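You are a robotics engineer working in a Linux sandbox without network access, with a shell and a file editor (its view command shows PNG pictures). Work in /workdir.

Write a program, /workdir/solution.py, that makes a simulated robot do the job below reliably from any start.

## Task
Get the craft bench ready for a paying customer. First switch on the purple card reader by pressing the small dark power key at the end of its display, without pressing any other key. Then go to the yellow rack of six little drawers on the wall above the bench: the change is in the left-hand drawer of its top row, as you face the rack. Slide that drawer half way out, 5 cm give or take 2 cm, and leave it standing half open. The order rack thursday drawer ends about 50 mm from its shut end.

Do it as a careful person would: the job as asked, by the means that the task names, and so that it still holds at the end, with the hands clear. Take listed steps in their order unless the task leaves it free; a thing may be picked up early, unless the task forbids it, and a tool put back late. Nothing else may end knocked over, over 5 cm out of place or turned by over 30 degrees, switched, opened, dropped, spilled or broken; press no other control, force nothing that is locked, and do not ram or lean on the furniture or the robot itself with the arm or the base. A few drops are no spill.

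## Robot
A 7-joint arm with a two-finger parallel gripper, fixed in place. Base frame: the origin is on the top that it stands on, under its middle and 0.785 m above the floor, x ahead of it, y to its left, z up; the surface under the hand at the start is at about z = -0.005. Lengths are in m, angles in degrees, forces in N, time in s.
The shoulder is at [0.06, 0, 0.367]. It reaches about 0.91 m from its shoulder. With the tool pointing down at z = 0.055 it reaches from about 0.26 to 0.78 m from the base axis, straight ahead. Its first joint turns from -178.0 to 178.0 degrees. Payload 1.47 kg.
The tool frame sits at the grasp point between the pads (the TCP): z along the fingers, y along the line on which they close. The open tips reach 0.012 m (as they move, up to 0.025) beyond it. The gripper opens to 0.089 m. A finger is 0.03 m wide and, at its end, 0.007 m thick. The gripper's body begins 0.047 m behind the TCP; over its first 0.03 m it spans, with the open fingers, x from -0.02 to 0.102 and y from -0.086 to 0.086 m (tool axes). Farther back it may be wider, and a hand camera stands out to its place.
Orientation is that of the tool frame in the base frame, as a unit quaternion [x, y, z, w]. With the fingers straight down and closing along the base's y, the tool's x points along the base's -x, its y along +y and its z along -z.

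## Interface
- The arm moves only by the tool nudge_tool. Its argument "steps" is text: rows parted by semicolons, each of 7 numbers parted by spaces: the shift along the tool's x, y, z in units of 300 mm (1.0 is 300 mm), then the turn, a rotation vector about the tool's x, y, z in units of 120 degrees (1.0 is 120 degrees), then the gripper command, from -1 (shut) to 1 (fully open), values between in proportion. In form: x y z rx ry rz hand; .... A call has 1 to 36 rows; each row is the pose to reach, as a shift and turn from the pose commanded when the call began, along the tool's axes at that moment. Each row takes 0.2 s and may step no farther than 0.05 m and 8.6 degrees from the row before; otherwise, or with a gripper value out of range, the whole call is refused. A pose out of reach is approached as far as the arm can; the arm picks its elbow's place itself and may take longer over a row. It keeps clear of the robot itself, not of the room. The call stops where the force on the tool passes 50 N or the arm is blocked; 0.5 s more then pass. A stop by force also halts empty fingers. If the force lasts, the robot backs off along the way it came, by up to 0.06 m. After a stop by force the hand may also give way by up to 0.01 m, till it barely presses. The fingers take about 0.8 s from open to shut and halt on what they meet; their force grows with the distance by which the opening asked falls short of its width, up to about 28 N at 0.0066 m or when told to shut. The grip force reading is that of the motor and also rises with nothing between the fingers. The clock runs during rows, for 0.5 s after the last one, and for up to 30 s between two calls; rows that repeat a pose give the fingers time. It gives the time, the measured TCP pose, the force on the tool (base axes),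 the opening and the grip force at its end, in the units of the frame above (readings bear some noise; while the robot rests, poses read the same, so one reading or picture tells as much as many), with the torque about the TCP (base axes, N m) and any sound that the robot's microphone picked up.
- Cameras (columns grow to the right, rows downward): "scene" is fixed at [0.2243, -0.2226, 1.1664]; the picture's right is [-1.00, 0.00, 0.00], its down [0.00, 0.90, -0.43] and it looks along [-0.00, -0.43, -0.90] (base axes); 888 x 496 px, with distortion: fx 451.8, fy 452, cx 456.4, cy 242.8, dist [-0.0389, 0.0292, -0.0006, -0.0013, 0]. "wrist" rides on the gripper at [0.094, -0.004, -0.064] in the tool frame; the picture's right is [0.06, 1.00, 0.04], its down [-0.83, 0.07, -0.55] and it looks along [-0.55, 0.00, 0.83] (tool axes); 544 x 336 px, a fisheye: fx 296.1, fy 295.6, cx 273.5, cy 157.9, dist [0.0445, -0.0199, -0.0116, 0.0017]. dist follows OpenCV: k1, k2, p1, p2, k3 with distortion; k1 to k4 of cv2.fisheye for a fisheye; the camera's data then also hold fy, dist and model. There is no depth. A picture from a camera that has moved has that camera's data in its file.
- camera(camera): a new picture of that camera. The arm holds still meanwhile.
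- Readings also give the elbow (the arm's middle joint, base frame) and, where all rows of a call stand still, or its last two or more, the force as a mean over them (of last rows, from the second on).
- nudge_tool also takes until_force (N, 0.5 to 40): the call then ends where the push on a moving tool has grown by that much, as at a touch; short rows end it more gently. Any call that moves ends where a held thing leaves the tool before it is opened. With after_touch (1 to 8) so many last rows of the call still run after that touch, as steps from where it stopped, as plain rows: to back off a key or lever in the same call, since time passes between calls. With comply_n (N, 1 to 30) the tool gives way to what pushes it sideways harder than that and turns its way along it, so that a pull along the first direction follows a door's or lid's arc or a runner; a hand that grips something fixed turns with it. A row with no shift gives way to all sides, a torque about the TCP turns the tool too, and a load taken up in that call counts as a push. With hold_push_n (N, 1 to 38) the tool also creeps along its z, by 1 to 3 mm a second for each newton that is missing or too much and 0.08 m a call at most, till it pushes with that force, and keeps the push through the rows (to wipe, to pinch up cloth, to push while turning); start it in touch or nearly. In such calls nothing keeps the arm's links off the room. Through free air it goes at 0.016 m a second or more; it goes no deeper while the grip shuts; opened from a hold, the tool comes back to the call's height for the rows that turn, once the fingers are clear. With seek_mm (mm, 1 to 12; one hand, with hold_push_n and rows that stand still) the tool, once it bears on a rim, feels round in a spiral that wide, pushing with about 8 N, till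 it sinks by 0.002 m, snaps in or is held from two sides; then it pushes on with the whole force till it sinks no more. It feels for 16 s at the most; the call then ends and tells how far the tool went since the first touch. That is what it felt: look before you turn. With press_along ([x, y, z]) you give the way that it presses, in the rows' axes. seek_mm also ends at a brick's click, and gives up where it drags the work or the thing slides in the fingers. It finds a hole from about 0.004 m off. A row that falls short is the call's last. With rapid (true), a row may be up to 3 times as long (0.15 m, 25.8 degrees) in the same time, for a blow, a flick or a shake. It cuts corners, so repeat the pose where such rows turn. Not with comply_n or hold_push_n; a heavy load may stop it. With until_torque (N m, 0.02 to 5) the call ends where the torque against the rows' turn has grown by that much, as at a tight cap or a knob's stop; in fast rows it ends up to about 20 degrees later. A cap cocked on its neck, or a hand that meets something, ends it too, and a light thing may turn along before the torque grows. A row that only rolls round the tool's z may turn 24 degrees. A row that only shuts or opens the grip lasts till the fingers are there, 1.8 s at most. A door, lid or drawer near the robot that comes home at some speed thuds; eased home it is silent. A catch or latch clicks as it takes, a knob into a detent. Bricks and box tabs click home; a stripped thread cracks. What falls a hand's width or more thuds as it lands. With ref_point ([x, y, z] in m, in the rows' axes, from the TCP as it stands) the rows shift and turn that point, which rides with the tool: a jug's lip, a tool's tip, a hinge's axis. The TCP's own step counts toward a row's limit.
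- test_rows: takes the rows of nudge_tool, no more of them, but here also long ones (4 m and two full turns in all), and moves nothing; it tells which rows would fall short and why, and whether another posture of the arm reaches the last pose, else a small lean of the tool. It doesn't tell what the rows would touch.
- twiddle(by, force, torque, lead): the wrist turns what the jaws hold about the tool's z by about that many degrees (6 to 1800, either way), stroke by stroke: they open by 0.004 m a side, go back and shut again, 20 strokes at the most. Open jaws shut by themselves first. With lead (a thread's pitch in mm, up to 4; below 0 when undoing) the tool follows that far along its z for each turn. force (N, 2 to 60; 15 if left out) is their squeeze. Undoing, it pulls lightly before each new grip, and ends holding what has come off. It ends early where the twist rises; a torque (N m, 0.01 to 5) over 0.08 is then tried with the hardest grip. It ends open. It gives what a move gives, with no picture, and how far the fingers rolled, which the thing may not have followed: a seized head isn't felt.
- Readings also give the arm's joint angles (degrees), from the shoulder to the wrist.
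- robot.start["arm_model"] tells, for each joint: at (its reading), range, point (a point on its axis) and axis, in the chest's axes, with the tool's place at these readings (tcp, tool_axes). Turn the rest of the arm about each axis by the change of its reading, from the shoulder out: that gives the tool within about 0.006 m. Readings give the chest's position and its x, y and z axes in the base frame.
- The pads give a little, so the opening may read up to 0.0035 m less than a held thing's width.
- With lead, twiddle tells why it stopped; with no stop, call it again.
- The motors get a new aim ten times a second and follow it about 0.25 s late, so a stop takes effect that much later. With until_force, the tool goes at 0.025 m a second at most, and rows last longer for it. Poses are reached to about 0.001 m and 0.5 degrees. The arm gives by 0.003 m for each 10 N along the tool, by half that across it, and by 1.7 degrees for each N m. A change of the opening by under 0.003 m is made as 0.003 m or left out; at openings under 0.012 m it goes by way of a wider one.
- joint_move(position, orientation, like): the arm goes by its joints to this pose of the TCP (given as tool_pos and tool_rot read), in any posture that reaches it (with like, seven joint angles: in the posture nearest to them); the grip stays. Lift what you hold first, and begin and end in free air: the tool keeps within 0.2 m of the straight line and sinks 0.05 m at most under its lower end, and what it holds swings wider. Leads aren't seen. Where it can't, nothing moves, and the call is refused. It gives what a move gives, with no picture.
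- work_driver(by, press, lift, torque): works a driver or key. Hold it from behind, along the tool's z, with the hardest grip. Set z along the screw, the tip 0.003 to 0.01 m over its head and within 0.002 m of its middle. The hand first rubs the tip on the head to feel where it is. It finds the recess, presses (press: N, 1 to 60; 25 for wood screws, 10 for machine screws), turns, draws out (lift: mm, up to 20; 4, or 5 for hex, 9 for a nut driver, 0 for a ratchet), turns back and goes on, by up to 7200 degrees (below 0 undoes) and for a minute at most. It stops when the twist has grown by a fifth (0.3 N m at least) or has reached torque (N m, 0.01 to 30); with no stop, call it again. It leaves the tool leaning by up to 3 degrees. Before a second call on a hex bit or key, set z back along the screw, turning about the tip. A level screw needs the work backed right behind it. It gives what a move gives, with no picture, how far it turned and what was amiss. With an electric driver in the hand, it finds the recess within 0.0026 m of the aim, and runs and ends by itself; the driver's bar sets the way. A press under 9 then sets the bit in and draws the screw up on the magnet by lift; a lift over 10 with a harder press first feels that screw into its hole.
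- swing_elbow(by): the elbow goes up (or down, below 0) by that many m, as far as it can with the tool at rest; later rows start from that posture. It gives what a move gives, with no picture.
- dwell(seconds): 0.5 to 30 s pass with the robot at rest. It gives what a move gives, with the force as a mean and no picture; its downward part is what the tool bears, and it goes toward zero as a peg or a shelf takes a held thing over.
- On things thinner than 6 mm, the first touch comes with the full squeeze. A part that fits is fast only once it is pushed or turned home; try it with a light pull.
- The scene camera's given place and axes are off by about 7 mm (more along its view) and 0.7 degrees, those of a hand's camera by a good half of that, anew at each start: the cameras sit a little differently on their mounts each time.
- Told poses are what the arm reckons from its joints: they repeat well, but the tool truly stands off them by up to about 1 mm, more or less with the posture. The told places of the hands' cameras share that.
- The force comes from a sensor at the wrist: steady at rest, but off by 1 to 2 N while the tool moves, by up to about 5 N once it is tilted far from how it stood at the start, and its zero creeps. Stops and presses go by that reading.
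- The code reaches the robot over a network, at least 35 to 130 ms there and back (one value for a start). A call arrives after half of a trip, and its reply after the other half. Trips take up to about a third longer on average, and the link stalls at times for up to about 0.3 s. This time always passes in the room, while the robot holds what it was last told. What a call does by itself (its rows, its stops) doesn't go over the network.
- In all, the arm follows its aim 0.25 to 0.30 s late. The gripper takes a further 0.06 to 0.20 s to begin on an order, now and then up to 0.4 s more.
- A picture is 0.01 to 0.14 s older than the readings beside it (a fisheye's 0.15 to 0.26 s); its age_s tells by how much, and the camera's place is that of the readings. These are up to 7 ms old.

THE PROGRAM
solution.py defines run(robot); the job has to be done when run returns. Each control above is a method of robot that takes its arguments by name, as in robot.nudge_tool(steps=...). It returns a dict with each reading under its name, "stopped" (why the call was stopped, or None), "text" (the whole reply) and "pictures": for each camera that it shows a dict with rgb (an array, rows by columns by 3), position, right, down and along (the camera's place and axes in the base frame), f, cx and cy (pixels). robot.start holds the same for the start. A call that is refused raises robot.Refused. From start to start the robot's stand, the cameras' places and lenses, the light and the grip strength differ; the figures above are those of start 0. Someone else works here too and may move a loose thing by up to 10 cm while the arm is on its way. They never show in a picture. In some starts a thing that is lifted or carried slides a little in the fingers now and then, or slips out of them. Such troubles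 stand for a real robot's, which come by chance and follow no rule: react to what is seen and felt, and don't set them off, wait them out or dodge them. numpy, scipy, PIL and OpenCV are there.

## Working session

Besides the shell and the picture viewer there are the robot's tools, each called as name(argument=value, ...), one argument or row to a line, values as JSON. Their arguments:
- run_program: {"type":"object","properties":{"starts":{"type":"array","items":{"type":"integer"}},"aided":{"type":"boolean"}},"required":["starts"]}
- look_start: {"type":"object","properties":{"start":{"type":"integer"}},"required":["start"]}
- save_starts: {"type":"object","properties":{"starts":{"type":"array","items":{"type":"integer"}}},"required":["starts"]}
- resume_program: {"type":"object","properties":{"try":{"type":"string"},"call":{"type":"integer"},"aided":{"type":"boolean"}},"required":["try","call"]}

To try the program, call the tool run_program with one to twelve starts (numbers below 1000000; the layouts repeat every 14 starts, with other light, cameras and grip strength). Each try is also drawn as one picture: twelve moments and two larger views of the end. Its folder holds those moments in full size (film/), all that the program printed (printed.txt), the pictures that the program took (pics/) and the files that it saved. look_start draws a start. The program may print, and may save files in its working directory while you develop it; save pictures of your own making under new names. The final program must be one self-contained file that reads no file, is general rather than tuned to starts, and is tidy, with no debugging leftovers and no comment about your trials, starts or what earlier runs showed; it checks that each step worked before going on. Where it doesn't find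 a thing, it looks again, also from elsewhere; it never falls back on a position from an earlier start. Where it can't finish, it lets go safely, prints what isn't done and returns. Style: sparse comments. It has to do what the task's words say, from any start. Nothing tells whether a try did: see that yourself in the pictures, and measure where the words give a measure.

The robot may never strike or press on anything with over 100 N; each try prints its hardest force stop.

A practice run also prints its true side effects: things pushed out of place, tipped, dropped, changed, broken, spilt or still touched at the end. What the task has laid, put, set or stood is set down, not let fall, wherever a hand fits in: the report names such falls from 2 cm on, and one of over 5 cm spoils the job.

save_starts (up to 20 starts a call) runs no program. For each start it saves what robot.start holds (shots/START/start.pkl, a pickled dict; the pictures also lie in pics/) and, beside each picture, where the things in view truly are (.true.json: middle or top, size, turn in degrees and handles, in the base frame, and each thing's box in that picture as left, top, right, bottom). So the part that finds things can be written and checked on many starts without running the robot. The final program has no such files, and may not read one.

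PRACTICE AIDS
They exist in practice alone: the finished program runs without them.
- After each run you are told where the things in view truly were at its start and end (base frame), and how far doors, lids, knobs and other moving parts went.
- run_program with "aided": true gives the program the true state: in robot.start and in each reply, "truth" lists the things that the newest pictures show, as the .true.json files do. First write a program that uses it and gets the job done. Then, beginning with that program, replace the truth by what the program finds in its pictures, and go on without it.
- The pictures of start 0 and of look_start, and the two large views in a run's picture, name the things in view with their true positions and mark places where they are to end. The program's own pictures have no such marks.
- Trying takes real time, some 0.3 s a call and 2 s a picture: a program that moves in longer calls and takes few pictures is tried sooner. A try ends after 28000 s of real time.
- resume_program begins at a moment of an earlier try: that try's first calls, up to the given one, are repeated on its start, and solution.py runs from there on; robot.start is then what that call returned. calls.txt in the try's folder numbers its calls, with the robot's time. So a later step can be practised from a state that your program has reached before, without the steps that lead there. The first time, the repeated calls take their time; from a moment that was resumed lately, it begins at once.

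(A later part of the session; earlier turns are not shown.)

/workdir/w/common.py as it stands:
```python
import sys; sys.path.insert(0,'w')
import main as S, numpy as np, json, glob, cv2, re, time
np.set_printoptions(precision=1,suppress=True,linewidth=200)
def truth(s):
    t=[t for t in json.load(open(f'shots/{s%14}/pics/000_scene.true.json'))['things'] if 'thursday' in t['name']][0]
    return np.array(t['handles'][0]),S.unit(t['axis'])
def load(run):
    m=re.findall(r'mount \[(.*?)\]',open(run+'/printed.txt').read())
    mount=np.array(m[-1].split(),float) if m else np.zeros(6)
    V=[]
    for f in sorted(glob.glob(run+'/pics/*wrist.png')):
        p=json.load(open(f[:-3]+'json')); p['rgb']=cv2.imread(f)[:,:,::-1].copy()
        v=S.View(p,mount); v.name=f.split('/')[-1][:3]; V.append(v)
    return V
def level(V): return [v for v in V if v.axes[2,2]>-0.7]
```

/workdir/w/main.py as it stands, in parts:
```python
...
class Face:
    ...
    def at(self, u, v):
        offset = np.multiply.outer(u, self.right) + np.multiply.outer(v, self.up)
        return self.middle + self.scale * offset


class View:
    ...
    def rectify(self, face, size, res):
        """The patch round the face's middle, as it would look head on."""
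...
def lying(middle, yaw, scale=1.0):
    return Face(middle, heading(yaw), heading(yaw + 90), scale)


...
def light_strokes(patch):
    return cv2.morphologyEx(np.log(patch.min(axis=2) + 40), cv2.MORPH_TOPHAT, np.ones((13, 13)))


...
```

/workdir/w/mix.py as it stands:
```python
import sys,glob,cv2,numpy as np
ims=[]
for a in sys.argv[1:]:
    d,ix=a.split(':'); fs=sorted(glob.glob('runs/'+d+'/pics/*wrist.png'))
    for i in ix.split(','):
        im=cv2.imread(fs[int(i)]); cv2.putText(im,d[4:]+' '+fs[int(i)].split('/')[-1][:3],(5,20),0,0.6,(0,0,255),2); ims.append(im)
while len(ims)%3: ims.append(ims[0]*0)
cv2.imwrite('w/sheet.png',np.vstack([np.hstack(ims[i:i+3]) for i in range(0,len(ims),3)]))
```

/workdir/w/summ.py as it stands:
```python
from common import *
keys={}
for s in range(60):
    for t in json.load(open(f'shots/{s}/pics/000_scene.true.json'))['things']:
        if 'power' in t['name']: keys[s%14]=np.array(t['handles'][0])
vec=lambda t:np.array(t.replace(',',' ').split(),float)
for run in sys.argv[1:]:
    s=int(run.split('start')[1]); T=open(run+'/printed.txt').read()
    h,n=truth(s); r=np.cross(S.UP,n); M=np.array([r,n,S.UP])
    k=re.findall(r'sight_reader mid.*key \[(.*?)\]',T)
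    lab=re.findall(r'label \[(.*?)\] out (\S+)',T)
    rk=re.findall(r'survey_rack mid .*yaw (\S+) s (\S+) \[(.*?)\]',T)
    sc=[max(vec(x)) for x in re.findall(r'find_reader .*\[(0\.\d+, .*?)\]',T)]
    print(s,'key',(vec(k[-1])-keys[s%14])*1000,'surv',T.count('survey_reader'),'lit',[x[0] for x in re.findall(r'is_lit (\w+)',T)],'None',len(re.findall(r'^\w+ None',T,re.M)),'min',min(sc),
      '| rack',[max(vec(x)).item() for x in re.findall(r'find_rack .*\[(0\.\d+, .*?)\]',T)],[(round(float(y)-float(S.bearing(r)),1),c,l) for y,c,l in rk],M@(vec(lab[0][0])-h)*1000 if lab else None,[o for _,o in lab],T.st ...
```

run_program(
  starts=[21,22,9,10,11,12],
)

```text
start 21: the program ran to its end; ended at 81 s after 38 calls; force stops 0; side effects: none; picture: runs/012_start21/film.png
truly, at the start (base frame, m): card reader power key middle [0.435, -0.44, 0.02], slid to -0.0 (shut 0.0, open 0.002); order rack thursday drawer middle [0.621, -0.717, 0.447], slid to 0.0 (shut 0.0, open 0.101)
truly, at the end (base frame, m): card reader power key middle [0.436, -0.44, 0.02], slid to -0.0 (shut 0.0, open 0.002); order rack thursday drawer middle [0.585, -0.682, 0.447], slid to 0.05 (shut 0.0, open 0.101); coin middle [0.586, -0.659, 0.436], turned -43.0 degrees; coin middle [0.584, -0.706, 0.436], turned -43.0 degrees; order rack monday drawer middle [0.621, -0.717, 0.385], slid to 0.0 (shut 0.0, open 0.101); order rack friday drawer middle [0.553, -0.79, 0.447], slid to 0.0 (shut 0.0, open 0.101); order rack tuesday drawer middle [0.553, -0.79, 0.385], slid to 0.0 (shut 0.0, open 0.101); order rack saturday drawer middle [0.485, -0.863, 0.447], slid to 0.0 (shut 0.0, open 0.101); order rack wednesday drawer middle [0.485, -0.863, 0.385], slid to 0.0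 (shut 0.0, open 0.101); gift box lid middle [0.293, -0.542, 0.102], turned 80.0 degrees; gift box lid middle [0.477, -0.671, 0.032], turned 143.0 degrees; gift box middle [0.293, -0.542, 0.053], turned 80.0 degrees
truly, parts that move: card reader power key slides from 0 (shut) to 2 (open) mm: -0 at the start, -0 to -0 on the way, -0 at the end; order rack thursday drawer slides from 0 (shut) to 101 (open) mm: 0 at the start, 0 to 50 on the way, 50 at the end; card reader cancel key slides from 0 (shut) to 2 (open) mm: -0 at the start, -0 to -0 on the way, -0 at the end; card reader zero key slides from 0 (shut) to 2 (open) mm: -0 at the start, -0 to -0 on the way, -0 at the end; card reader seven key slides from 0 (shut) to 2 (open) mm: -0 at the start, -0 to -0 on the way, -0 at the end; card reader eight key slides from 0 (shut) to 2 (open) mm: -0 at the start, -0 to -0 on the way, -0 at the end; card reader ok key slides from 0 (shut) to 2 (open) mm: -0 at the start, -0 to -0 on the way, -0 at the end; card reader four key slides from 0 (shut) to 2 (open) mm: -0 at the start, -0 to -0 on the way, -0 at the end
0228] yaw -118.00 s 0.940 [0.79, 0.9, 0.29, 0.29] [0.5s]
sight_reader mid [ 0.4431 -0.4001  0.0228] yaw -118.79 s 0.966 key [ 0.4361 -0.4385  0.0228] [0.6s]
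   t 33.4 [0.4367, -0.4361, 0.0846] F [0.2, 0.1, -0.5] w 0.0 q [-60, 41, 12, 102, -13, 38, -102] None click []
   t 35.1 [0.4246, -0.3964, 0.1487] F [0.1, 0.3, -0.3] w 0.0 q [-61, 28, 14, 112, -10, 41, -102] None None []
find_reader mid [ 0.4431 -0.4001  0.0228] yaw -118.00 s 0.970 [0.41, 0.43, 0.74, 0.81] [0.7s]
sight_reader mid [ 0.4426 -0.4005  0.0228] yaw -118.75 s 0.977 key [ 0.4355 -0.4393  0.0228] [0.8s]
is_lit True [0.0s]
   t 40.0 [0.3719, -0.3254, 0.3] F [0.3, 0.2, 0.5] w 0.0 q [-51, -2, 4, 124, 0, 58, 0] None None []
   t 43.7 [0.4044, -0.3629, 0.5506] F [-0.4, 0.0, 2.0] w 0.0 q [-38, -19, -7, 154, 3, -45, -4] None None []
find_rack mid [ 0.5222 -0.7654  0.4276] yaw -134.61 s 1.000 [0.74, 0.73, 0.74] [4.3s]
   t 51.2 [0.3452, -0.6598, 0.4583] F [-0.4, -0.2, 2.4] w 0.0 q [-63, 40, -26, 94, -43, -62, 45] None None []
   t 53.0 [0.3974, -0.6065, 0.4581] F [-0.4, -0.5, 2.6] w 0.0 q [-53, 33, -26, 107, -35, -60, 35] None None []
   t 54.7 [0.4501, -0.5542, 0.4588] F [-0.5, -0.2, 2.0] w 0.0 q [-43, 28, -25, 116, -24, -58, 26] None None []
survey_rack mid [ 0.5171 -0.7557  0.4303] yaw -133.35 s 1.001 [0.69] [2.8s]
locate_drawer label [ 0.5859 -0.6828  0.4614] out -0.0000 [0.3s]
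   t 60.2 [0.5397, -0.6392, 0.4393] F [-0.7, -0.1, 1.9] w 0.0549 q [-49, 49, -19, 81, -26, -45, 33] None None []
   t 64.6 [0.566, -0.6637, 0.4392] F [-0.2, -0.4, 2.4] w 0.0549 q [-52, 56, -16, 66, -28, -38, 36] None None []
   t 66.6 [0.5645, -0.6623, 0.4394] F [-3.2, -1.7, 2.4] w 0.0319 q [-52, 56, -16, 67, -28, -39, 36] None None []
   t 70.8 [0.5278, -0.6278, 0.4397] F [-2.3, -4.3, 4.1] w 0.0319 q [-48, 46, -19, 86, -25, -48, 32] None None []
   t 73.3 [0.5277, -0.6278, 0.4398] F [-0.4, -0.3, 2.1] w 0.0543 q [-49, 46, -19, 86, -25, -48, 32] None None []
   t 75.1 [0.4847, -0.5861, 0.439] F [-0.4, -0.1, 2.1] w 0.0543 q [-46, 37, -22, 104, -24, -56, 28] None None []
   t 77.2 [0.3376, -0.6549, 0.462] F [-0.2, -0.3, 2.3] w 0.0543 q [-66, 39, -24, 94, -46, -62, 45] None None []
   t 79.0 [0.3888, -0.5999, 0.4609] F [-0.1, -0.4, 2.2] w 0.0543 q [-56, 31, -23, 108, -37, -61, 34] None None []
   t 80.8 [0.4403, -0.5458, 0.4612] F [-0.3, -0.3, 1.8] w 0.0543 q [-46, 25, -22, 118, -26, -59, 24] None None []
locate_drawer label [ 0.5494 -0.6486  0.4617] out 0.0500 [0.3s]
Done: the card reader is on and the drawer stands 50 mm out.

start 22: the program ran to its end; ended at 81 s after 38 calls; force stops 0; side effects: none; picture: runs/012_start22/film.png
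truly, at the start (base frame, m): card reader power key middle [0.415, -0.42, 0.021], slid to -0.0 (shut 0.0, open 0.002); order rack thursday drawer middle [0.58, -0.685, 0.447], slid to 0.0 (shut 0.0, open 0.101)
truly, at the end (base frame, m): order rack thursday drawer middle [0.543, -0.651, 0.447], slid to 0.0497 (shut 0.0, open 0.101); coin middle [0.544, -0.628, 0.436], turned -43.0 degrees; order rack monday drawer middle [0.58, -0.685, 0.385], slid to 0.0 (shut 0.0, open 0.101); order rack friday drawer middle [0.512, -0.759, 0.447], slid to 0.0 (shut 0.0, open 0.101); order rack tuesday drawer middle [0.512, -0.759, 0.385], slid to 0.0 (shut 0.0, open 0.101); tassel middle [0.548, -0.779, 0.382], turned -121.0 degrees; order rack saturday drawer middle [0.445, -0.832, 0.447], slid to 0.0 (shut 0.0, open 0.101); order rack wednesday drawer middle [0.445, -0.832, 0.385], slid to 0.0 (shut 0.0, open 0.101); gift box lid middle [0.205, -0.529, 0.103], turned 136.0 degrees
truly, parts that move: card reader power key slides from 0 (shut) to 2 (open) mm: -0 at the start, -0 to -0 on the way, -0 at the end; order rack thursday drawer slides from 0 (shut) to 101 (open) mm: 0 at the start, 0 to 49.7 on the way, 49.7 at the end; card reader seven key slides from 0 (shut) to 2 (open) mm: -0 at the start, -0 to -0 on the way, -0 at the end; card reader four key slides from 0 (shut) to 2 (open) mm: -0 at the start, -0 to -0 on the way, -0 at the end; card reader cancel key slides from 0 (shut) to 2 (open) mm: -0 at the start, -0 to -0 on the way, -0 at the end; card reader one key slides from 0 (shut) to 2 (open) mm: -0 at the start, -0 to -0 on the way, -0 at the end; card reader eight key slides from 0 (shut) to 2 (open) mm: -0 at the start, -0 to -0 on the way, -0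 at the end; card reader five key slides from 0 (shut) to 2 (open) mm: -0 at the start, -0 to -0 on the way, -0 at the end
254] yaw -86.00 s 0.940 [0.8, 0.9, 0.27, 0.38] [0.5s]
sight_reader mid [ 0.4002 -0.3818  0.0254] yaw -86.65 s 0.973 key [ 0.4148 -0.4183  0.0254] [0.5s]
   t 34.4 [0.4147, -0.4171, 0.0854] F [-0.3, 0.0, -0.8] w 0.0 q [-77, 41, 29, 108, -31, 39, -123] None click []
   t 36.0 [0.4075, -0.3831, 0.152] F [0.0, -0.3, -0.2] w 0.0 q [-81, 28, 35, 116, -24, 42, -125] None None []
find_reader mid [ 0.4002 -0.3818  0.0254] yaw -86.00 s 0.970 [0.36, 0.38, 0.74, 0.8] [0.7s]
sight_reader mid [ 0.3993 -0.3825  0.0254] yaw -86.22 s 0.982 key [ 0.4143 -0.4192  0.0254] [0.7s]
is_lit True [0.0s]
   t 41.6 [0.3583, -0.3372, 0.3001] F [-0.3, 0.2, -0.1] w 0.0 q [-71, -2, 23, 124, 1, 58, 0] None None []
   t 45.2 [0.3908, -0.3742, 0.5498] F [-0.2, 0.0, -1.5] w 0.0 q [-16, -21, -25, 153, 12, -46, -17] None None []
find_rack mid [ 0.476  -0.7278  0.429 ] yaw -132.74 s 1.000 [0.75, 0.75, 0.75] [4.4s]
   t 52.5 [0.2944, -0.6288, 0.4611] F [-0.3, 0.4, -0.9] w 0.0 q [-51, 43, -50, 100, -42, -76, 55] None None []
   t 54.2 [0.3465, -0.574, 0.46] F [-0.4, 0.0, -1.1] w 0.0 q [-37, 36, -53, 114, -38, -74, 47] None None []
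   t 55.9 [0.3965, -0.5185, 0.4599] F [-0.5, 0.2, -1.4] w 0.0 q [-24, 28, -54, 126, -31, -69, 37] None None []
survey_rack mid [ 0.4755 -0.7227  0.4313] yaw -132.05 s 1.002 [0.72] [2.9s]
locate_drawer label [ 0.5428 -0.6485  0.4635] out -0.0003 [0.3s]
   t 61.3 [0.4962, -0.6064, 0.4426] F [-0.4, 0.1, -1.0] w 0.0551 q [-34, 47, -44, 94, -26, -58, 48] None None []
   t 65.6 [0.5221, -0.6302, 0.441] F [-0.1, 0.0, -1.0] w 0.0551 q [-38, 52, -41, 83, -26, -53, 50] None None []
   t 67.6 [0.5212, -0.6308, 0.4412] F [-2.3, -2.6, -0.2] w 0.0319 q [-38, 52, -41, 83, -26, -53, 50] None None []
   t 71.8 [0.4847, -0.597, 0.441] F [-0.3, -3.2, -1.0] w 0.0319 q [-34, 45, -44, 98, -26, -60, 46] None None []
   t 74.2 [0.4847, -0.597, 0.441] F [-0.5, 0.1, -1.1] w 0.0543 q [-34, 45, -44, 98, -26, -60, 45] None None []
   t 75.8 [0.4404, -0.556, 0.441] F [-0.3, -0.1, -0.9] w 0.0543 q [-30, 37, -47, 114, -27, -67, 40] None None []
   t 77.8 [0.2936, -0.6258, 0.4617] F [-0.1, 0.2, -1.2] w 0.0543 q [-52, 42, -49, 100, -43, -77, 54] None None []
   t 79.5 [0.3431, -0.57, 0.4628] F [-0.3, 0.2, -1.2] w 0.0543 q [-38, 34, -52, 115, -39, -75, 46] None None []
   t 81.2 [0.3947, -0.5138, 0.4628] F [-0.3, 0.0, -1.0] w 0.0543 q [-25, 26, -52, 127, -33, -69, 36] None None []
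locate_drawer label [ 0.5057 -0.6145  0.4637] out 0.0500 [0.3s]
Done: the card reader is on and the drawer stands 50 mm out.

start 9: the program ran to its end; ended at 82 s after 38 calls; force stops 0; side effects: none; picture: runs/012_start9/film.png
truly, at the start (base frame, m): card reader power key middle [0.424, -0.379, 0.013], slid to -0.0 (shut 0.0, open 0.002); order rack thursday drawer middle [0.634, -0.638, 0.44], slid to 0.0 (shut 0.0, open 0.101)
truly, at the end (base frame, m): card reader power key middle [0.424, -0.379, 0.013], slid to -0.0 (shut 0.0, open 0.002); order rack thursday drawer middle [0.596, -0.607, 0.44], slid to 0.0488 (shut 0.0, open 0.101); coin middle [0.595, -0.584, 0.428], turned -39.0 degrees; coin middle [0.596, -0.631, 0.428], turned -39.0 degrees; order rack monday drawer middle [0.634, -0.638, 0.378], slid to 0.0 (shut 0.0, open 0.101); order rack friday drawer middle [0.571, -0.716, 0.44], slid to 0.0 (shut 0.0, open 0.101); order rack tuesday drawer middle [0.571, -0.716, 0.378], slid to 0.0 (shut 0.0, open 0.101); tassel middle [0.577, -0.741, 0.374], turned -115.0 degrees; order rack saturday drawer middle [0.509, -0.794, 0.44], slid to 0.0 (shut 0.0, open 0.101); order rack wednesday drawer middle [0.509, -0.794, 0.378], slid to 0.0 (shut 0.0, open 0.101); gift box lid middle [0.296, -0.48, 0.095], turned 117.0 degrees; gift box middle [0.296, -0.48, 0.046], turned 117.0 degrees
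truly, parts that move: card reader power key slides from 0 (shut) to 2 (open) mm: -0 at the start, -0 to -0 on the way, -0 at the end; order rack thursday drawer slides from 0 (shut) to 101 (open) mm: 0 at the start, 0 to 48.8 on the way, 48.8 at the end; card reader seven key slides from 0 (shut) to 2 (open) mm: -0 at the start, -0 to -0 on the way, -0 at the end; card reader cancel key slides from 0 (shut) to 2 (open) mm: -0 at the start, -0 to -0 on the way, -0 at the end; card reader eight key slides from 0 (shut) to 2 (open) mm: -0 at the start, -0 to -0 on the way, -0 at the end; card reader zero key slides from 0 (shut) to 2 (open) mm: -0 at the start, -0 to -0 on the way, -0 at the end; card reader four key slides from 0 (shut) to 2 (open) mm: -0 at the start, -0 to -0 on the way, -0 at the end; card reader five key slides from 0 (shut) to 2 (open) mm: -0 at the start, -0 to -0 on the way, -0 at the end
0.4324 -0.3392  0.0165] yaw -122.00 s 0.970 [0.86, 0.87, 0.32, 0.37] [0.6s]
sight_reader mid [ 0.4323 -0.3399  0.0165] yaw -122.76 s 1.013 key [ 0.4222 -0.3796  0.0165] [0.7s]
   t 35.3 [0.4239, -0.3773, 0.0773] F [0.5, 0.4, 0.5] w 0.0 q [-47, 34, 1, 116, -1, 30, -103] None click []
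   t 37.0 [0.4024, -0.3573, 0.1549] F [0.2, 0.3, 0.2] w 0.0 q [-47, 20, 1, 123, 0, 38, -103] None None []
find_reader mid [ 0.4343 -0.3365  0.0165] yaw -122.00 s 1.000 [0.31, 0.32, 0.77, 0.81] [0.6s]
sight_reader mid [ 0.4332 -0.3396  0.0165] yaw -122.70 s 1.004 key [ 0.4232 -0.3789  0.0165] [0.7s]
is_lit True [0.0s]
   t 41.7 [0.3941, -0.3031, 0.3001] F [-0.1, 0.1, -0.1] w 0.0 q [-36, -2, -6, 123, 0, 58, 0] None None []
   t 45.4 [0.43, -0.3369, 0.5501] F [0.0, 0.2, -0.2] w 0.0 q [-51, -19, 7, 154, -3, -45, 4] None None []
find_rack mid [ 0.5297 -0.6893  0.4212] yaw -128.75 s 1.000 [0.7, 0.71, 0.71] [4.4s]
   t 52.8 [0.3422, -0.6033, 0.4517] F [-0.2, 0.4, -0.2] w 0.0 q [-69, 33, -17, 105, -50, -66, 38] None None []
   t 54.6 [0.3904, -0.5445, 0.4522] F [0.1, 0.2, -0.2] w 0.0 q [-61, 25, -15, 120, -40, -64, 28] None None []
   t 56.5 [0.4367, -0.4867, 0.4523] F [-0.2, 0.1, -0.2] w 0.0 q [-52, 18, -12, 130, -28, -63, 18] None None []
survey_rack mid [ 0.5267 -0.6805  0.4252] yaw -128.67 s 0.994 [0.7] [2.8s]
locate_drawer label [ 0.5893 -0.6023  0.4564] out 0.0000 [0.3s]
   t 62.0 [0.5399, -0.5633, 0.4348] F [0.1, 0.2, 0.2] w 0.0544 q [-51, 38, -9, 100, -24, -52, 21] None None []
   t 66.2 [0.5671, -0.5852, 0.4348] F [-0.2, 0.2, -0.1] w 0.0544 q [-51, 44, -8, 90, -24, -48, 22] None None []
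   t 68.3 [0.5673, -0.5848, 0.4346] F [0.0, 0.1, 0.6] w 0.032 q [-51, 44, -7, 90, -24, -48, 22] None None []
   t 72.6 [0.5293, -0.5544, 0.4348] F [3.4, -0.7, 0.1] w 0.032 q [-51, 36, -9, 104, -24, -54, 20] None None []
   t 74.7 [0.528, -0.5536, 0.4348] F [-0.1, 0.1, 0.1] w 0.0544 q [-51, 36, -9, 104, -24, -54, 20] None None []
   t 76.4 [0.4816, -0.516, 0.4349] F [-0.2, 0.1, 0.0] w 0.0544 q [-51, 28, -11, 119, -25, -60, 18] None None []
   t 78.5 [0.3384, -0.5944, 0.4554] F [0.0, 0.3, 0.0] w 0.0544 q [-69, 31, -17, 108, -50, -66, 37] None None []
   t 80.3 [0.3862, -0.537, 0.4562] F [-0.2, 0.2, -0.2] w 0.0544 q [-61, 23, -15, 122, -40, -64, 27] None None []
   t 82.2 [0.4312, -0.4768, 0.4557] F [-0.2, 0.1, -0.1] w 0.0544 q [-54, 17, -12, 131, -31, -64, 19] None None []
locate_drawer label [ 0.552  -0.5721  0.4566] out 0.0480 [0.3s]
Done: the card reader is on and the drawer stands 48 mm out.

start 10: the program ran to its end; ended at 78 s after 38 calls; force stops 0; side effects: none; picture: runs/012_start10/film.png
truly, at the start (base frame, m): order rack thursday drawer middle [0.624, -0.74, 0.44], slid to 0.0 (shut 0.0, open 0.101)
truly, at the end (base frame, m): order rack thursday drawer middle [0.589, -0.707, 0.44], slid to 0.0489 (shut 0.0, open 0.101); coin middle [0.591, -0.683, 0.428], turned -44.0 degrees; coin middle [0.587, -0.73, 0.428], turned -44.0 degrees; order rack monday drawer middle [0.624, -0.74, 0.378], slid to 0.0 (shut 0.0, open 0.101); order rack friday drawer middle [0.555, -0.813, 0.44], slid to 0.0 (shut 0.0, open 0.101); order rack tuesday drawer middle [0.555, -0.813, 0.378], slid to 0.0 (shut 0.0, open 0.101); order rack saturday drawer middle [0.486, -0.885, 0.44], slid to 0.0 (shut 0.0, open 0.101); order rack wednesday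 drawer middle [0.486, -0.885, 0.378], slid to 0.0 (shut 0.0, open 0.101); gift box lid middle [0.285, -0.537, 0.095], turned 82.0 degrees; gift box lid middle [0.458, -0.677, 0.025], turned 165.0 degrees
truly, parts that move: order rack thursday drawer slides from 0 (shut) to 101 (open) mm: 0 at the start, 0 to 48.9 on the way, 48.9 at the end; card reader ok key slides from 0 (shut) to 2 (open) mm: -0 at the start, -0 to -0 on the way, -0 at the end; card reader nine key slides from 0 (shut) to 2 (open) mm: -0 at the start, -0 to -0 on the way, -0 at the end; card reader zero key slides from 0 (shut) to 2 (open) mm: -0 at the start, -0 to -0 on the way, -0 at the end; card reader eight key slides from 0 (shut) to 2 (open) mm: -0 at the start, -0 to -0 on the way, -0 at the end; card reader six key slides from 0 (shut) to 2 (open) mm: -0 at the start, -0 to -0 on the way, -0 at the end; card reader cancel key slides from 0 (shut) to 2 (open) mm: -0 at the start, -0 to -0 on the way, -0 at the end; card reader five key slides from 0 (shut) to 2 (open) mm: -0 at the start, -0 to -0 on the way, -0 at the end
er mid [ 0.4535 -0.4179  0.0166] yaw -168.00 s 0.940 [0.73, 0.8, 0.36, 0.37] [0.7s]
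sight_reader mid [ 0.4499 -0.4181  0.0166] yaw -169.39 s 0.962 key [ 0.4159 -0.437   0.0166] [0.7s]
   t 33.0 [0.4174, -0.4384, 0.0786] F [0.1, -0.1, -0.1] w 0.0 q [-40, 40, -11, 105, 12, 36, -69] None click []
   t 34.6 [0.4305, -0.4219, 0.1506] F [0.1, -0.2, 0.1] w 0.0 q [-38, 31, -12, 106, 9, 44, -66] None None []
find_reader mid [ 0.45   -0.418   0.0166] yaw -170.00 s 0.970 [0.42, 0.46, 0.73, 0.8] [0.7s]
sight_reader mid [ 0.4499 -0.419   0.0166] yaw -169.61 s 0.981 key [ 0.4152 -0.4381  0.0166] [0.7s]
is_lit True [0.0s]
   t 38.1 [0.367, -0.3298, 0.3003] F [0.1, -0.2, 0.1] w 0.0 q [-25, -2, -22, 124, -1, 58, 0] None None []
   t 41.7 [0.4013, -0.3659, 0.5498] F [-6.3, 0.1, 1.1] w 0.0 q [-74, -20, 21, 153, -10, -46, 14] None None []
find_rack mid [ 0.5217 -0.7898  0.4243] yaw -132.60 s 1.000 [0.69, 0.69, 0.71] [4.4s]
   t 49.2 [0.3399, -0.692, 0.4559] F [-6.1, 0.2, 1.2] w 0.0 q [-91, 45, 11, 83, -59, -48, 37] None None []
   t 50.9 [0.3919, -0.6351, 0.4552] F [-6.1, 0.2, 1.2] w 0.0 q [-84, 36, 11, 100, -43, -51, 24] None None []
   t 52.6 [0.4419, -0.5811, 0.4555] F [-6.2, 0.4, 1.1] w 0.0 q [-75, 30, 11, 111, -30, -52, 14] None None []
survey_rack mid [ 0.5178 -0.778   0.4249] yaw -134.32 s 0.999 [0.72] [3.0s]
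locate_drawer label [ 0.5879 -0.7058  0.4554] out 0.0003 [0.3s]
   t 58.2 [0.5427, -0.6616, 0.4332] F [-6.4, 0.3, 1.4] w 0.0544 q [-67, 52, 12, 76, -25, -38, 10] None None []
   t 62.4 [0.5681, -0.6867, 0.4332] F [-6.2, 0.5, 1.4] w 0.0544 q [-66, 61, 15, 60, -29, -30, 12] None None []
   t 64.6 [0.5672, -0.686, 0.4329] F [-7.6, -3.2, 1.9] w 0.032 q [-66, 61, 16, 60, -30, -30, 12] None None []
   t 68.9 [0.5318, -0.6522, 0.433] F [-7.8, -2.5, 1.5] w 0.032 q [-67, 50, 11, 81, -24, -40, 10] None None []
   t 70.9 [0.5321, -0.6514, 0.4329] F [-6.3, 0.5, 1.4] w 0.0544 q [-67, 49, 11, 81, -24, -41, 10] None None []
   t 72.5 [0.4887, -0.6087, 0.4335] F [-6.2, 0.2, 1.1] w 0.0544 q [-69, 39, 10, 100, -23, -49, 9] None None []
   t 74.5 [0.34, -0.6746, 0.4562] F [-6.0, 0.3, 1.1] w 0.0544 q [-88, 40, 9, 92, -51, -50, 32] None None []
   t 76.2 [0.3921, -0.6204, 0.4555] F [-6.3, 0.3, 1.2] w 0.0544 q [-81, 32, 8, 106, -38, -52, 20] None None []
   t 77.9 [0.445, -0.5663, 0.4554] F [-6.3, 0.4, 1.1] w 0.0544 q [-72, 27, 9, 115, -24, -54, 11] None None []
locate_drawer label [ 0.5523 -0.6719  0.456 ] out 0.0494 [0.3s]
Done: the card reader is on and the drawer stands 49 mm out.

start 11: the program ran to its end; ended at 78 s after 38 calls; force stops 0; side effects: none; picture: runs/012_start11/film.png
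truly, at the start (base frame, m): card reader power key middle [0.411, -0.434, 0.017], slid to -0.0 (shut 0.0, open 0.002); order rack thursday drawer middle [0.575, -0.695, 0.444], slid to 0.0 (shut 0.0, open 0.101)
truly, at the end (base frame, m): card reader power key middle [0.411, -0.434, 0.017], slid to -0.0 (shut 0.0, open 0.002); order rack thursday drawer middle [0.538, -0.661, 0.444], slid to 0.05 (shut 0.0, open 0.101); coin middle [0.54, -0.638, 0.432], turned -43.0 degrees; order rack monday drawer middle [0.575, -0.695, 0.382], slid to 0.0 (shut 0.0, open 0.101); order rack friday drawer middle [0.507, -0.769, 0.444], slid to 0.0 (shut 0.0, open 0.101); order rack tuesday drawer middle [0.507, -0.769, 0.382], slid to 0.0 (shut 0.0, open 0.101); order rack saturday drawer middle [0.439, -0.842, 0.444], slid to 0.0 (shut 0.0, open 0.101); order rack wednesday drawer middle [0.439, -0.842, 0.382], slid to 0.0 (shut 0.0, open 0.101); gift box lid middle [0.213, -0.538, 0.099], turned 134.0 degrees; gift box lid middle [0.395, -0.653, 0.029], turned 80.0 degrees
truly, parts that move: card reader power key slides from 0 (shut) to 2 (open) mm: -0 at the start, -0 to -0 on the way, -0 at the end; order rack thursday drawer slides from 0 (shut) to 101 (open) mm: 0 at the start, 0 to 50 on the way, 50 at the end; card reader four key slides from 0 (shut) to 2 (open) mm: -0 at the start, -0 to -0 on the way, -0 at the end; card reader one key slides from 0 (shut) to 2 (open) mm: -0 at the start, -0 to -0 on the way, -0 at the end; card reader seven key slides from 0 (shut) to 2 (open) mm: -0 at the start, -0 to -0 on the way, -0 at the end; card reader cancel key slides from 0 (shut) to 2 (open) mm: -0 at the start, -0 to -0 on the way, -0 at the end; card reader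 five key slides from 0 (shut) to 2 (open) mm: -0 at the start, -0 to -0 on the way, -0 at the end; card reader two key slides from 0 (shut) to 2 (open) mm: -0 at the start, -0 to -0 on the way, -0 at the end
-74.00 s 0.970 [0.66, 0.68, 0.29, 0.29] [0.4s]
sight_reader mid [ 0.3863 -0.3998  0.0204] yaw -74.03 s 1.005 key [ 0.4092 -0.4333  0.0204] [0.5s]
   t 33.2 [0.4087, -0.4307, 0.0821] F [0.2, 0.1, 0.5] w 0.0 q [-66, 39, 16, 107, -18, 36, 35] None click []
   t 34.9 [0.3924, -0.3918, 0.1471] F [0.1, 0.2, 0.1] w 0.0 q [-68, 25, 19, 118, -13, 39, 33] None None []
find_reader mid [ 0.3863 -0.3998  0.0204] yaw -74.00 s 0.970 [0.47, 0.48, 0.65, 0.71] [0.6s]
sight_reader mid [ 0.3861 -0.4005  0.0204] yaw -74.16 s 0.996 key [ 0.4087 -0.4337  0.0204] [0.6s]
is_lit True [0.0s]
   t 37.6 [0.3448, -0.349, 0.3002] F [0.0, -0.1, -0.2] w 0.0 q [-74, -2, 23, 124, 1, 58, 0] None None []
   t 41.3 [0.3761, -0.3871, 0.5501] F [-0.4, -4.2, -0.6] w 0.0 q [-21, -21, -23, 153, 10, -46, -16] None None []
find_rack mid [ 0.4648 -0.7245  0.4304] yaw -132.93 s 1.000 [0.77, 0.74, 0.76] [4.2s]
   t 48.3 [0.2837, -0.6255, 0.462] F [-0.6, -3.9, -0.8] w 0.0 q [-52, 42, -49, 101, -43, -77, 54] None None []
   t 50.0 [0.335, -0.5693, 0.462] F [-0.7, -3.9, -1.0] w 0.0 q [-38, 34, -52, 116, -39, -74, 45] None None []
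   t 51.8 [0.3864, -0.5147, 0.4609] F [-0.8, -3.7, -0.6] w 0.0 q [-25, 26, -52, 128, -32, -70, 36] None None []
survey_rack mid [ 0.4665 -0.7322  0.4278] yaw -133.44 s 0.997 [0.7] [2.8s]
locate_drawer label [ 0.5354 -0.6599  0.4589] out -0.0003 [0.3s]
   t 57.3 [0.4899, -0.6167, 0.4376] F [-0.5, -3.9, -0.5] w 0.0544 q [-36, 48, -42, 93, -25, -58, 46] None None []
   t 61.5 [0.515, -0.6407, 0.4373] F [-0.7, -4.1, -0.9] w 0.0544 q [-40, 53, -40, 82, -26, -52, 49] None None []
   t 63.6 [0.5142, -0.6411, 0.4373] F [-2.7, -5.1, -0.8] w 0.032 q [-40, 53, -40, 82, -26, -52, 49] None None []
   t 67.8 [0.4777, -0.6071, 0.4372] F [-2.8, -8.2, -0.3] w 0.032 q [-36, 46, -42, 97, -25, -59, 44] None None []
   t 70.7 [0.4778, -0.6071, 0.4372] F [-0.3, -3.8, -0.7] w 0.0544 q [-36, 46, -42, 97, -25, -59, 44] None None []
   t 72.3 [0.435, -0.5649, 0.4364] F [-0.7, -3.8, -0.7] w 0.0544 q [-32, 38, -45, 113, -26, -66, 40] None None []
   t 74.4 [0.2867, -0.6317, 0.4586] F [-0.6, -4.0, -0.6] w 0.0544 q [-54, 42, -47, 100, -42, -76, 54] None None []
   t 76.1 [0.3383, -0.5766, 0.4595] F [-0.5, -4.0, -0.6] w 0.0544 q [-41, 34, -49, 115, -38, -73, 44] None None []
   t 77.9 [0.3897, -0.5216, 0.4586] F [-0.7, -3.8, -0.8] w 0.0544 q [-27, 27, -50, 126, -31, -69, 35] None None []
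locate_drawer label [ 0.498  -0.6254  0.4587] out 0.0506 [0.4s]
Done: the card reader is on and the drawer stands 51 mm out.

start 12: the program ran to its end; ended at 78 s after 38 calls; force stops 0; side effects: none; picture: runs/012_start12/film.png
truly, at the start (base frame, m): card reader power key middle [0.468, -0.37, 0.014], slid to -0.0 (shut 0.0, open 0.002); order rack thursday drawer middle [0.642, -0.626, 0.44], slid to 0.0 (shut 0.0, open 0.101)
truly, at the end (base frame, m): card reader power key middle [0.468, -0.37, 0.014], slid to -0.0 (shut 0.0, open 0.002); order rack thursday drawer middle [0.603, -0.596, 0.44], slid to 0.049 (shut 0.0, open 0.101); coin middle [0.603, -0.572, 0.429], turned -38.0 degrees; order rack monday drawer middle [0.642, -0.626, 0.378], slid to 0.0 (shut 0.0, open 0.101); order rack friday drawer middle [0.58, -0.705, 0.44], slid to 0.0 (shut 0.0, open 0.101); order rack tuesday drawer middle [0.58, -0.705, 0.378], slid to 0.0 (shut 0.0, open 0.101); order rack saturday drawer middle [0.519, -0.783, 0.44], slid to 0.0 (shut 0.0, open 0.101); order rack wednesday drawer middle [0.519, -0.783, 0.378], slid to 0.0 (shut 0.0, open 0.101); gift box lid middle [0.266, -0.506, 0.096], turned 164.0 degrees
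truly, parts that move: card reader power key slides from 0 (shut) to 2 (open) mm: -0 at the start, -0 to -0 on the way, -0 at the end; order rack thursday drawer slides from 0 (shut) to 101 (open) mm: 0 at the start, 0 to 49 on the way, 49 at the end; card reader four key slides from 0 (shut) to 2 (open) mm: -0 at the start, -0 to -0 on the way, -0 at the end; card reader one key slides from 0 (shut) to 2 (open) mm: -0 at the start, -0 to -0 on the way, -0 at the end; card reader seven key slides from 0 (shut) to 2 (open) mm: -0 at the start, -0 to -0 on the way, -0 at the end; card reader cancel key slides from 0 (shut) to 2 (open) mm: -0 at the start, -0 to -0 on the way, -0 at the end; card reader five key slides from 0 (shut) to 2 (open) mm: -0 at the start, -0 to -0 on the way, -0 at the end; card reader two key slides from 0 (shut) to 2 (open) mm: -0 at the start, -0 to -0 on the way, -0 at the end
der mid [ 0.4425 -0.3388  0.0169] yaw -70.00 s 1.000 [0.63, 0.65, 0.27, 0.28] [0.6s]
sight_reader mid [ 0.4416 -0.3386  0.0169] yaw -69.44 s 0.999 key [ 0.467  -0.3699  0.0169] [0.6s]
   t 33.6 [0.4685, -0.3668, 0.0789] F [0.3, -0.1, -0.2] w 0.0 q [-33, 38, -9, 109, 11, 34, 20] None click []
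   t 35.2 [0.4316, -0.31, 0.1574] F [0.1, 0.0, 0.1] w 0.0 q [-27, 18, -13, 125, 6, 37, 25] None None []
find_reader mid [ 0.4415 -0.3387  0.0169] yaw -70.00 s 0.970 [0.41, 0.41, 0.64, 0.72] [0.7s]
sight_reader mid [ 0.4429 -0.3386  0.0169] yaw -69.31 s 1.000 key [ 0.4684 -0.3699  0.0169] [0.8s]
is_lit True [0.0s]
   t 38.1 [0.3971, -0.2979, 0.3002] F [0.2, 0.0, -0.1] w 0.0 q [-28, -2, -13, 124, -1, 58, 0] None None []
   t 41.7 [0.4338, -0.3318, 0.5506] F [-0.5, 0.7, 0.4] w 0.0 q [-56, -19, 11, 154, -5, -45, 7] None None []
find_rack mid [ 0.5434 -0.683   0.4218] yaw -127.94 s 1.000 [0.74, 0.7, 0.72] [4.3s]
   t 48.9 [0.3549, -0.5999, 0.452] F [-0.1, 0.5, 0.5] w 0.0 q [-74, 32, -8, 106, -50, -63, 34] None None []
   t 50.7 [0.4015, -0.5401, 0.4532] F [-0.7, 0.4, 0.3] w 0.0 q [-67, 24, -6, 119, -41, -62, 25] None None []
   t 52.4 [0.4465, -0.4811, 0.4524] F [-0.3, 0.7, 0.4] w 0.0 q [-59, 18, -4, 130, -28, -62, 16] None None []
survey_rack mid [ 0.5371 -0.6707  0.4263] yaw -128.11 s 0.998 [0.75] [2.7s]
locate_drawer label [ 0.5987 -0.5917  0.4576] out 0.0003 [0.3s]
   t 57.7 [0.5499, -0.5528, 0.4364] F [-0.4, 0.6, 0.3] w 0.0544 q [-55, 37, -1, 101, -23, -51, 16] None None []
   t 61.9 [0.5764, -0.5744, 0.4358] F [-0.6, 0.8, 0.1] w 0.0544 q [-55, 43, 0, 92, -24, -47, 17] None None []
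   t 63.9 [0.5764, -0.5745, 0.4356] F [0.1, -0.1, 0.3] w 0.032 q [-55, 43, 0, 92, -24, -47, 17] None None []
   t 68.2 [0.5373, -0.5443, 0.4354] F [1.4, -1.3, 0.1] w 0.032 q [-56, 35, -1, 105, -25, -53, 16] None None []
   t 70.2 [0.5375, -0.5434, 0.4356] F [-0.2, 0.6, 0.2] w 0.0544 q [-56, 35, -1, 105, -26, -53, 17] None None []
   t 72.0 [0.4889, -0.5073, 0.436] F [-0.4, 0.7, 0.5] w 0.0544 q [-57, 27, -3, 119, -27, -59, 16] None None []
   t 74.1 [0.3482, -0.5871, 0.4564] F [-0.1, 1.0, 0.3] w 0.0544 q [-74, 29, -9, 109, -50, -64, 34] None None []
   t 75.8 [0.3957, -0.5277, 0.4581] F [-0.3, 0.8, 0.7] w 0.0544 q [-66, 21, -7, 123, -40, -63, 24] None None []
   t 77.5 [0.4412, -0.4687, 0.4571] F [-0.4, 0.4, 0.2] w 0.0544 q [-58, 16, -4, 133, -27, -62, 15] None None []
locate_drawer label [ 0.5603 -0.5617  0.458 ] out 0.0491 [0.4s]
Done: the card reader is on and the drawer stands 49 mm out.
```

```bash
cd /workdir && python w/summ.py runs/012_start* && python w/mix.py 012_start12:1,2,3,4,5,6,7 012_start11:6 012_start22:4,6,7 012_start10:6
```

```text
10 key [ 0.2 -1.1  0.6] surv 1 lit ['F', 'T'] None 0 min 0.8 | rack [0.71] [(-0.5, '0.999', '0.72')] [  0.3 -15.3  20.4] ['0.0003', '0.0494'] Done: th
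11 key [-2.3  0.3  0.4] surv 1 lit ['F', 'T'] None 0 min 0.68 | rack [0.77] [(-0.5, '0.997', '0.7')] [  1.5 -12.9  19.9] ['-0.0003', '0.0506'] Done: th
12 key [ 0.4  0.1 -0.1] surv 1 lit ['F', 'T'] None 0 min 0.65 | rack [0.74] [(0.0, '0.998', '0.75')] [ -0.1 -11.   21.6] ['0.0003', '0.0491'] Done: th
21 key [ 0.5  0.7 -0.2] surv 1 lit ['F', 'T'] None 0 min 0.81 | rack [0.74] [(-0.4, '1.001', '0.69')] [ -0.9 -16.8  19.4] ['-0.0000', '0.0500'] Done: th
22 key [-0.7  0.8  1.4] surv 1 lit ['F', 'T'] None 0 min 0.8 | rack [0.75] [(0.5, '1.002', '0.72')] [ -1.  -13.7  20.5] ['-0.0003', '0.0500'] Done: th
9 key [-0.8  0.1  0.5] surv 1 lit ['F', 'T'] None 0 min 0.81 | rack [0.71] [(-0.2, '0.994', '0.7')] [-0.4 -9.  21.4] ['0.0000', '0.0480'] Done: th
```

View /workdir/w/sheet.png

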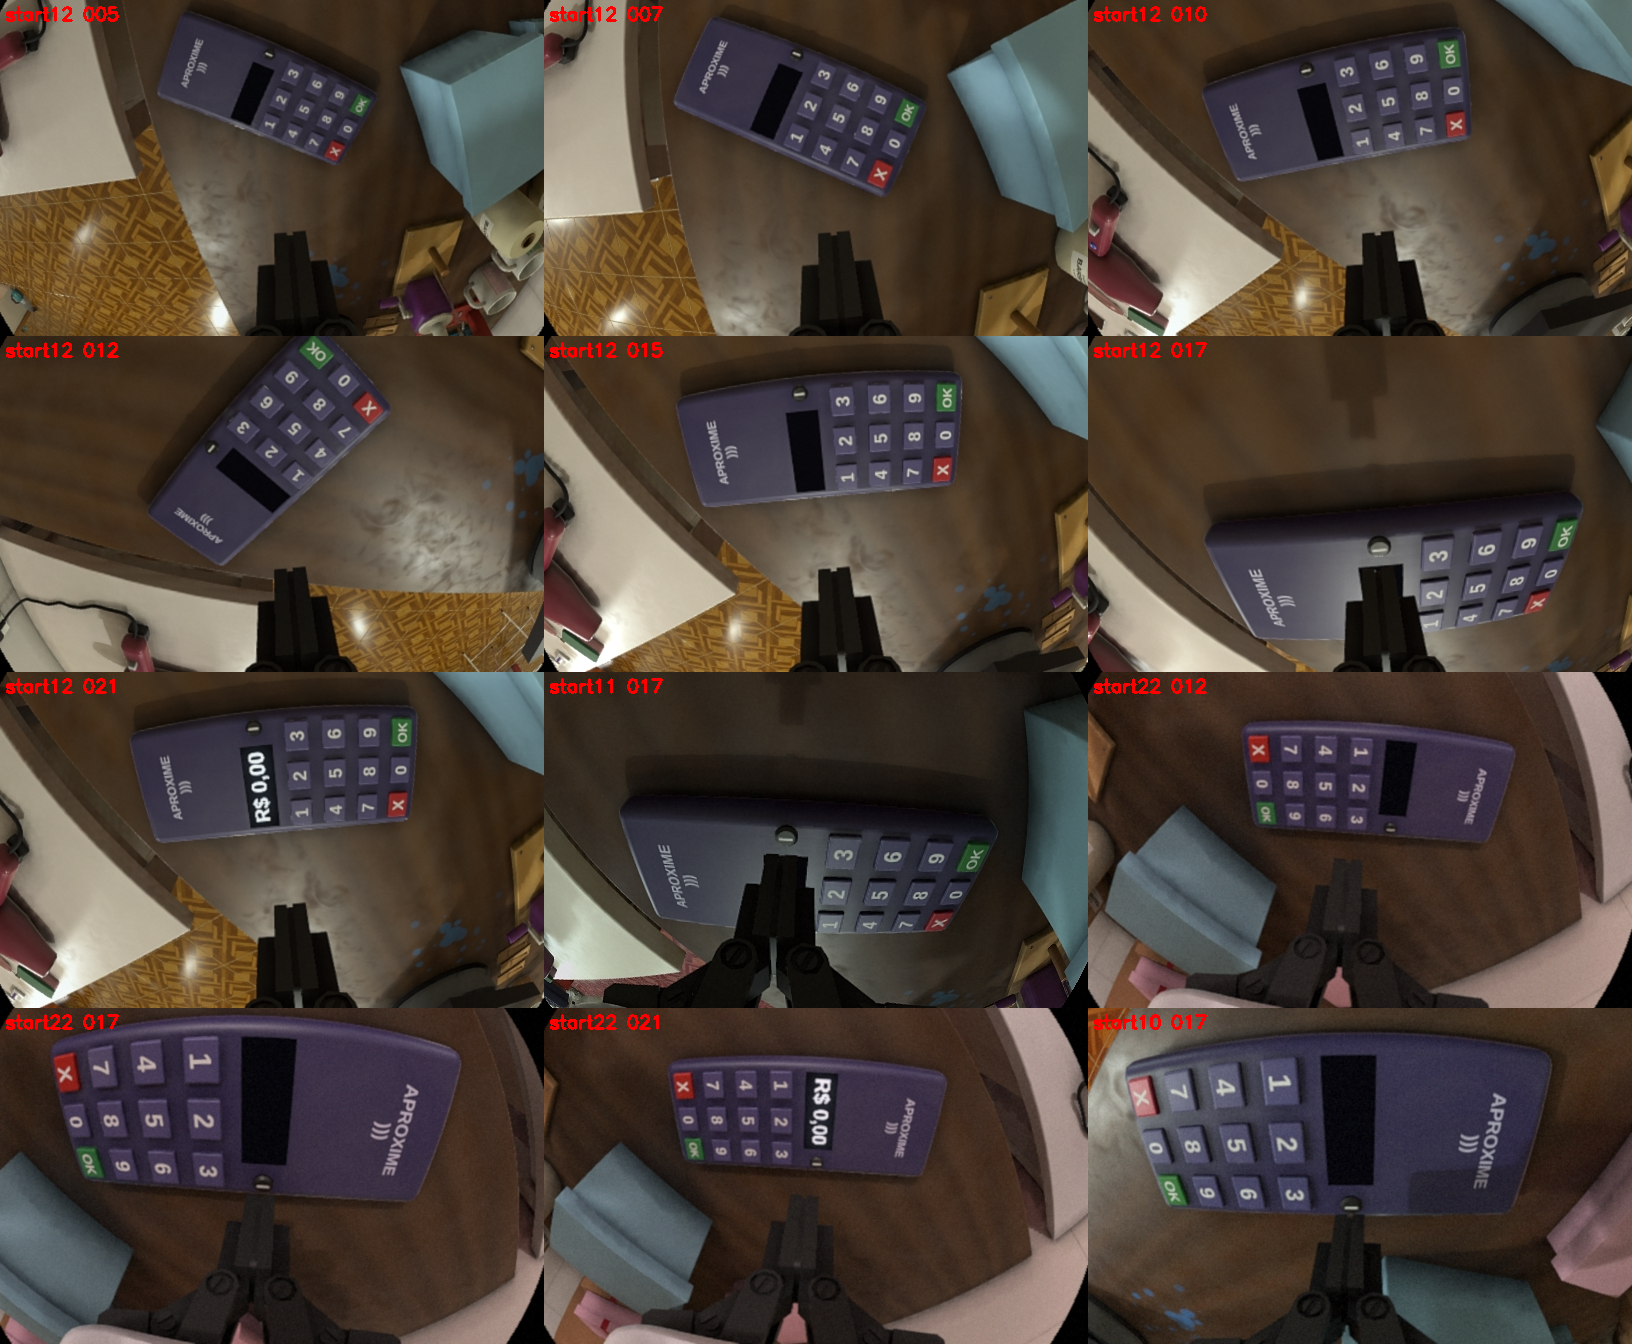

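```bash
cd /workdir && python - <<'EOF'
import pickle
st=pickle.load(open('shots/0/start.pkl','rb'))
m=st['arm_model']
print(type(m), [ (j['range']) for j in (m['joints'] if isinstance(m,dict) and 'joints' in m else [])] or m)
EOF
cat > w/t6.py <<'EOF'
from common import *
np.set_printoptions(precision=2)
# display contrast in every reader view, on and off
for run in sorted(glob.glob('runs/008_*')+glob.glob('runs/012_*')):
    T=open(run+'/printed.txt').read()
    rs=re.findall(r'sight_reader mid \[(.*?)\] yaw (\S+) s (\S+)',T)
    V=load(run)[1:]
    out=[]
    for v,(m,y,s) in zip(V,rs):
        r=S.lying(np.array(m.split(),float),float(y),float(s))
        d=v.rectify(S.replace(r,middle=r.at(*S.DISPLAY)),(0.056,0.016),0.001)
        lo,hi=np.percentile(d.mean(axis=2),[15,88])
        ink=S.light_strokes(v.rectify(S.replace(r,middle=r.at(*S.DISPLAY)),(0.056,0.016),0.0005))
        out.append(f'{lo:.0f}-{hi:.0f}/{np.percentile(ink,85):.2f}')
    print(run,*out)
EOF
python w/t6.py
```

```text
<class 'dict'> {'at': [-106.66, -12.28, 2.66, 89.16, 0.59, 103.17, 76.11], 'range': [[-175.0, 175.0], [-116.0, 118.0], [-175.0, 175.0], [-3.0, 181.0], [-175.0, 175.0], [-95.0, 178.0], [-175.0, 175.0]], 'point': [[0.06, 0.0, 0.0], [0.06, 0.0, 0.0], [0.0779, 0.0597, 0.2863], [0.0655, 0.0099, 0.2975], [-0.0098, -0.297, 0.4506], [-0.0098, -0.297, 0.4506], [-0.0281, -0.3706, 0.3536]], 'axis': [[0.0, 0.0, 1.0], [0.958, -0.2868, 0.0], [0.061, 0.2038, 0.9771], [0.97, -0.2431, -0.0099], [-0.2346, -0.9453, 0.2268], [0.9706, -0.2408, 0.0002], [0.0004, 0.001, -1.0]], 'slides': [False, False, False, False, False, False, False], 'tcp': [-0.028, -0.3705, 0.2038], 'tool_axes': [[-1.0, 0.0008, -0.0004], [0.0008, 1.0, 0.001], [0.0004, 0.001, -1.0]]}
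runs/008_start0 8-12/0.08 9-12/0.09 10-14/0.09 11-14/0.09 8-11/0.09 11-14/0.09 45-227/0.81
runs/008_start1 6-9/0.08 8-22/0.09 5-8/0.07 7-10/0.06 7-9/0.06 6-8/0.07 32-242/1.30
runs/008_start2 9-29/0.11 10-62/0.38 8-10/0.04 8-10/0.04 9-11/0.04 9-10/0.04 39-248/1.16
runs/008_start3 5-7/0.03 8-9/0.03 7-8/0.03 6-7/0.03 6-7/0.04 6-7/0.04 32-225/1.12
runs/008_start5 4-12/0.10 3-7/0.09 4-13/0.11 4-9/0.10 4-7/0.08 4-7/0.09 27-228/1.18
runs/008_start6 7-9/0.07 6-8/0.07 6-8/0.08 7-9/0.07 7-9/0.08 7-9/0.08 7-9/0.08 8-10/0.08 38-245/0.97
runs/012_start10 5-9/0.10 6-10/0.11 6-10/0.12 7-12/0.13 6-10/0.11 7-10/0.13 31-230/1.00
runs/012_start11 3-6/0.06 5-13/0.08 4-6/0.06 5-7/0.05 5-7/0.05 6-12/0.06 21-207/1.39
runs/012_start12 6-7/0.03 7-8/0.03 7-8/0.04 7-8/0.03 8-10/0.03 12-18/0.03 31-228/1.12
runs/012_start21 4-53/0.04 5-47/0.44 3-10/0.07 4-6/0.04 4-5/0.04 4-5/0.04 21-209/1.39
runs/012_start22 6-9/0.08 5-9/0.09 7-10/0.09 6-9/0.09 5-9/0.09 6-9/0.11 34-216/0.91
runs/012_start9 6-10/0.10 8-13/0.11 7-11/0.11 7-11/0.10 8-11/0.10 8-11/0.11 33-204/0.87
```

```bash
cd /workdir && python w/mix.py 012_start21:1,2,7 008_start2:1,2 008_start0:7
```

```text
(no output)
```

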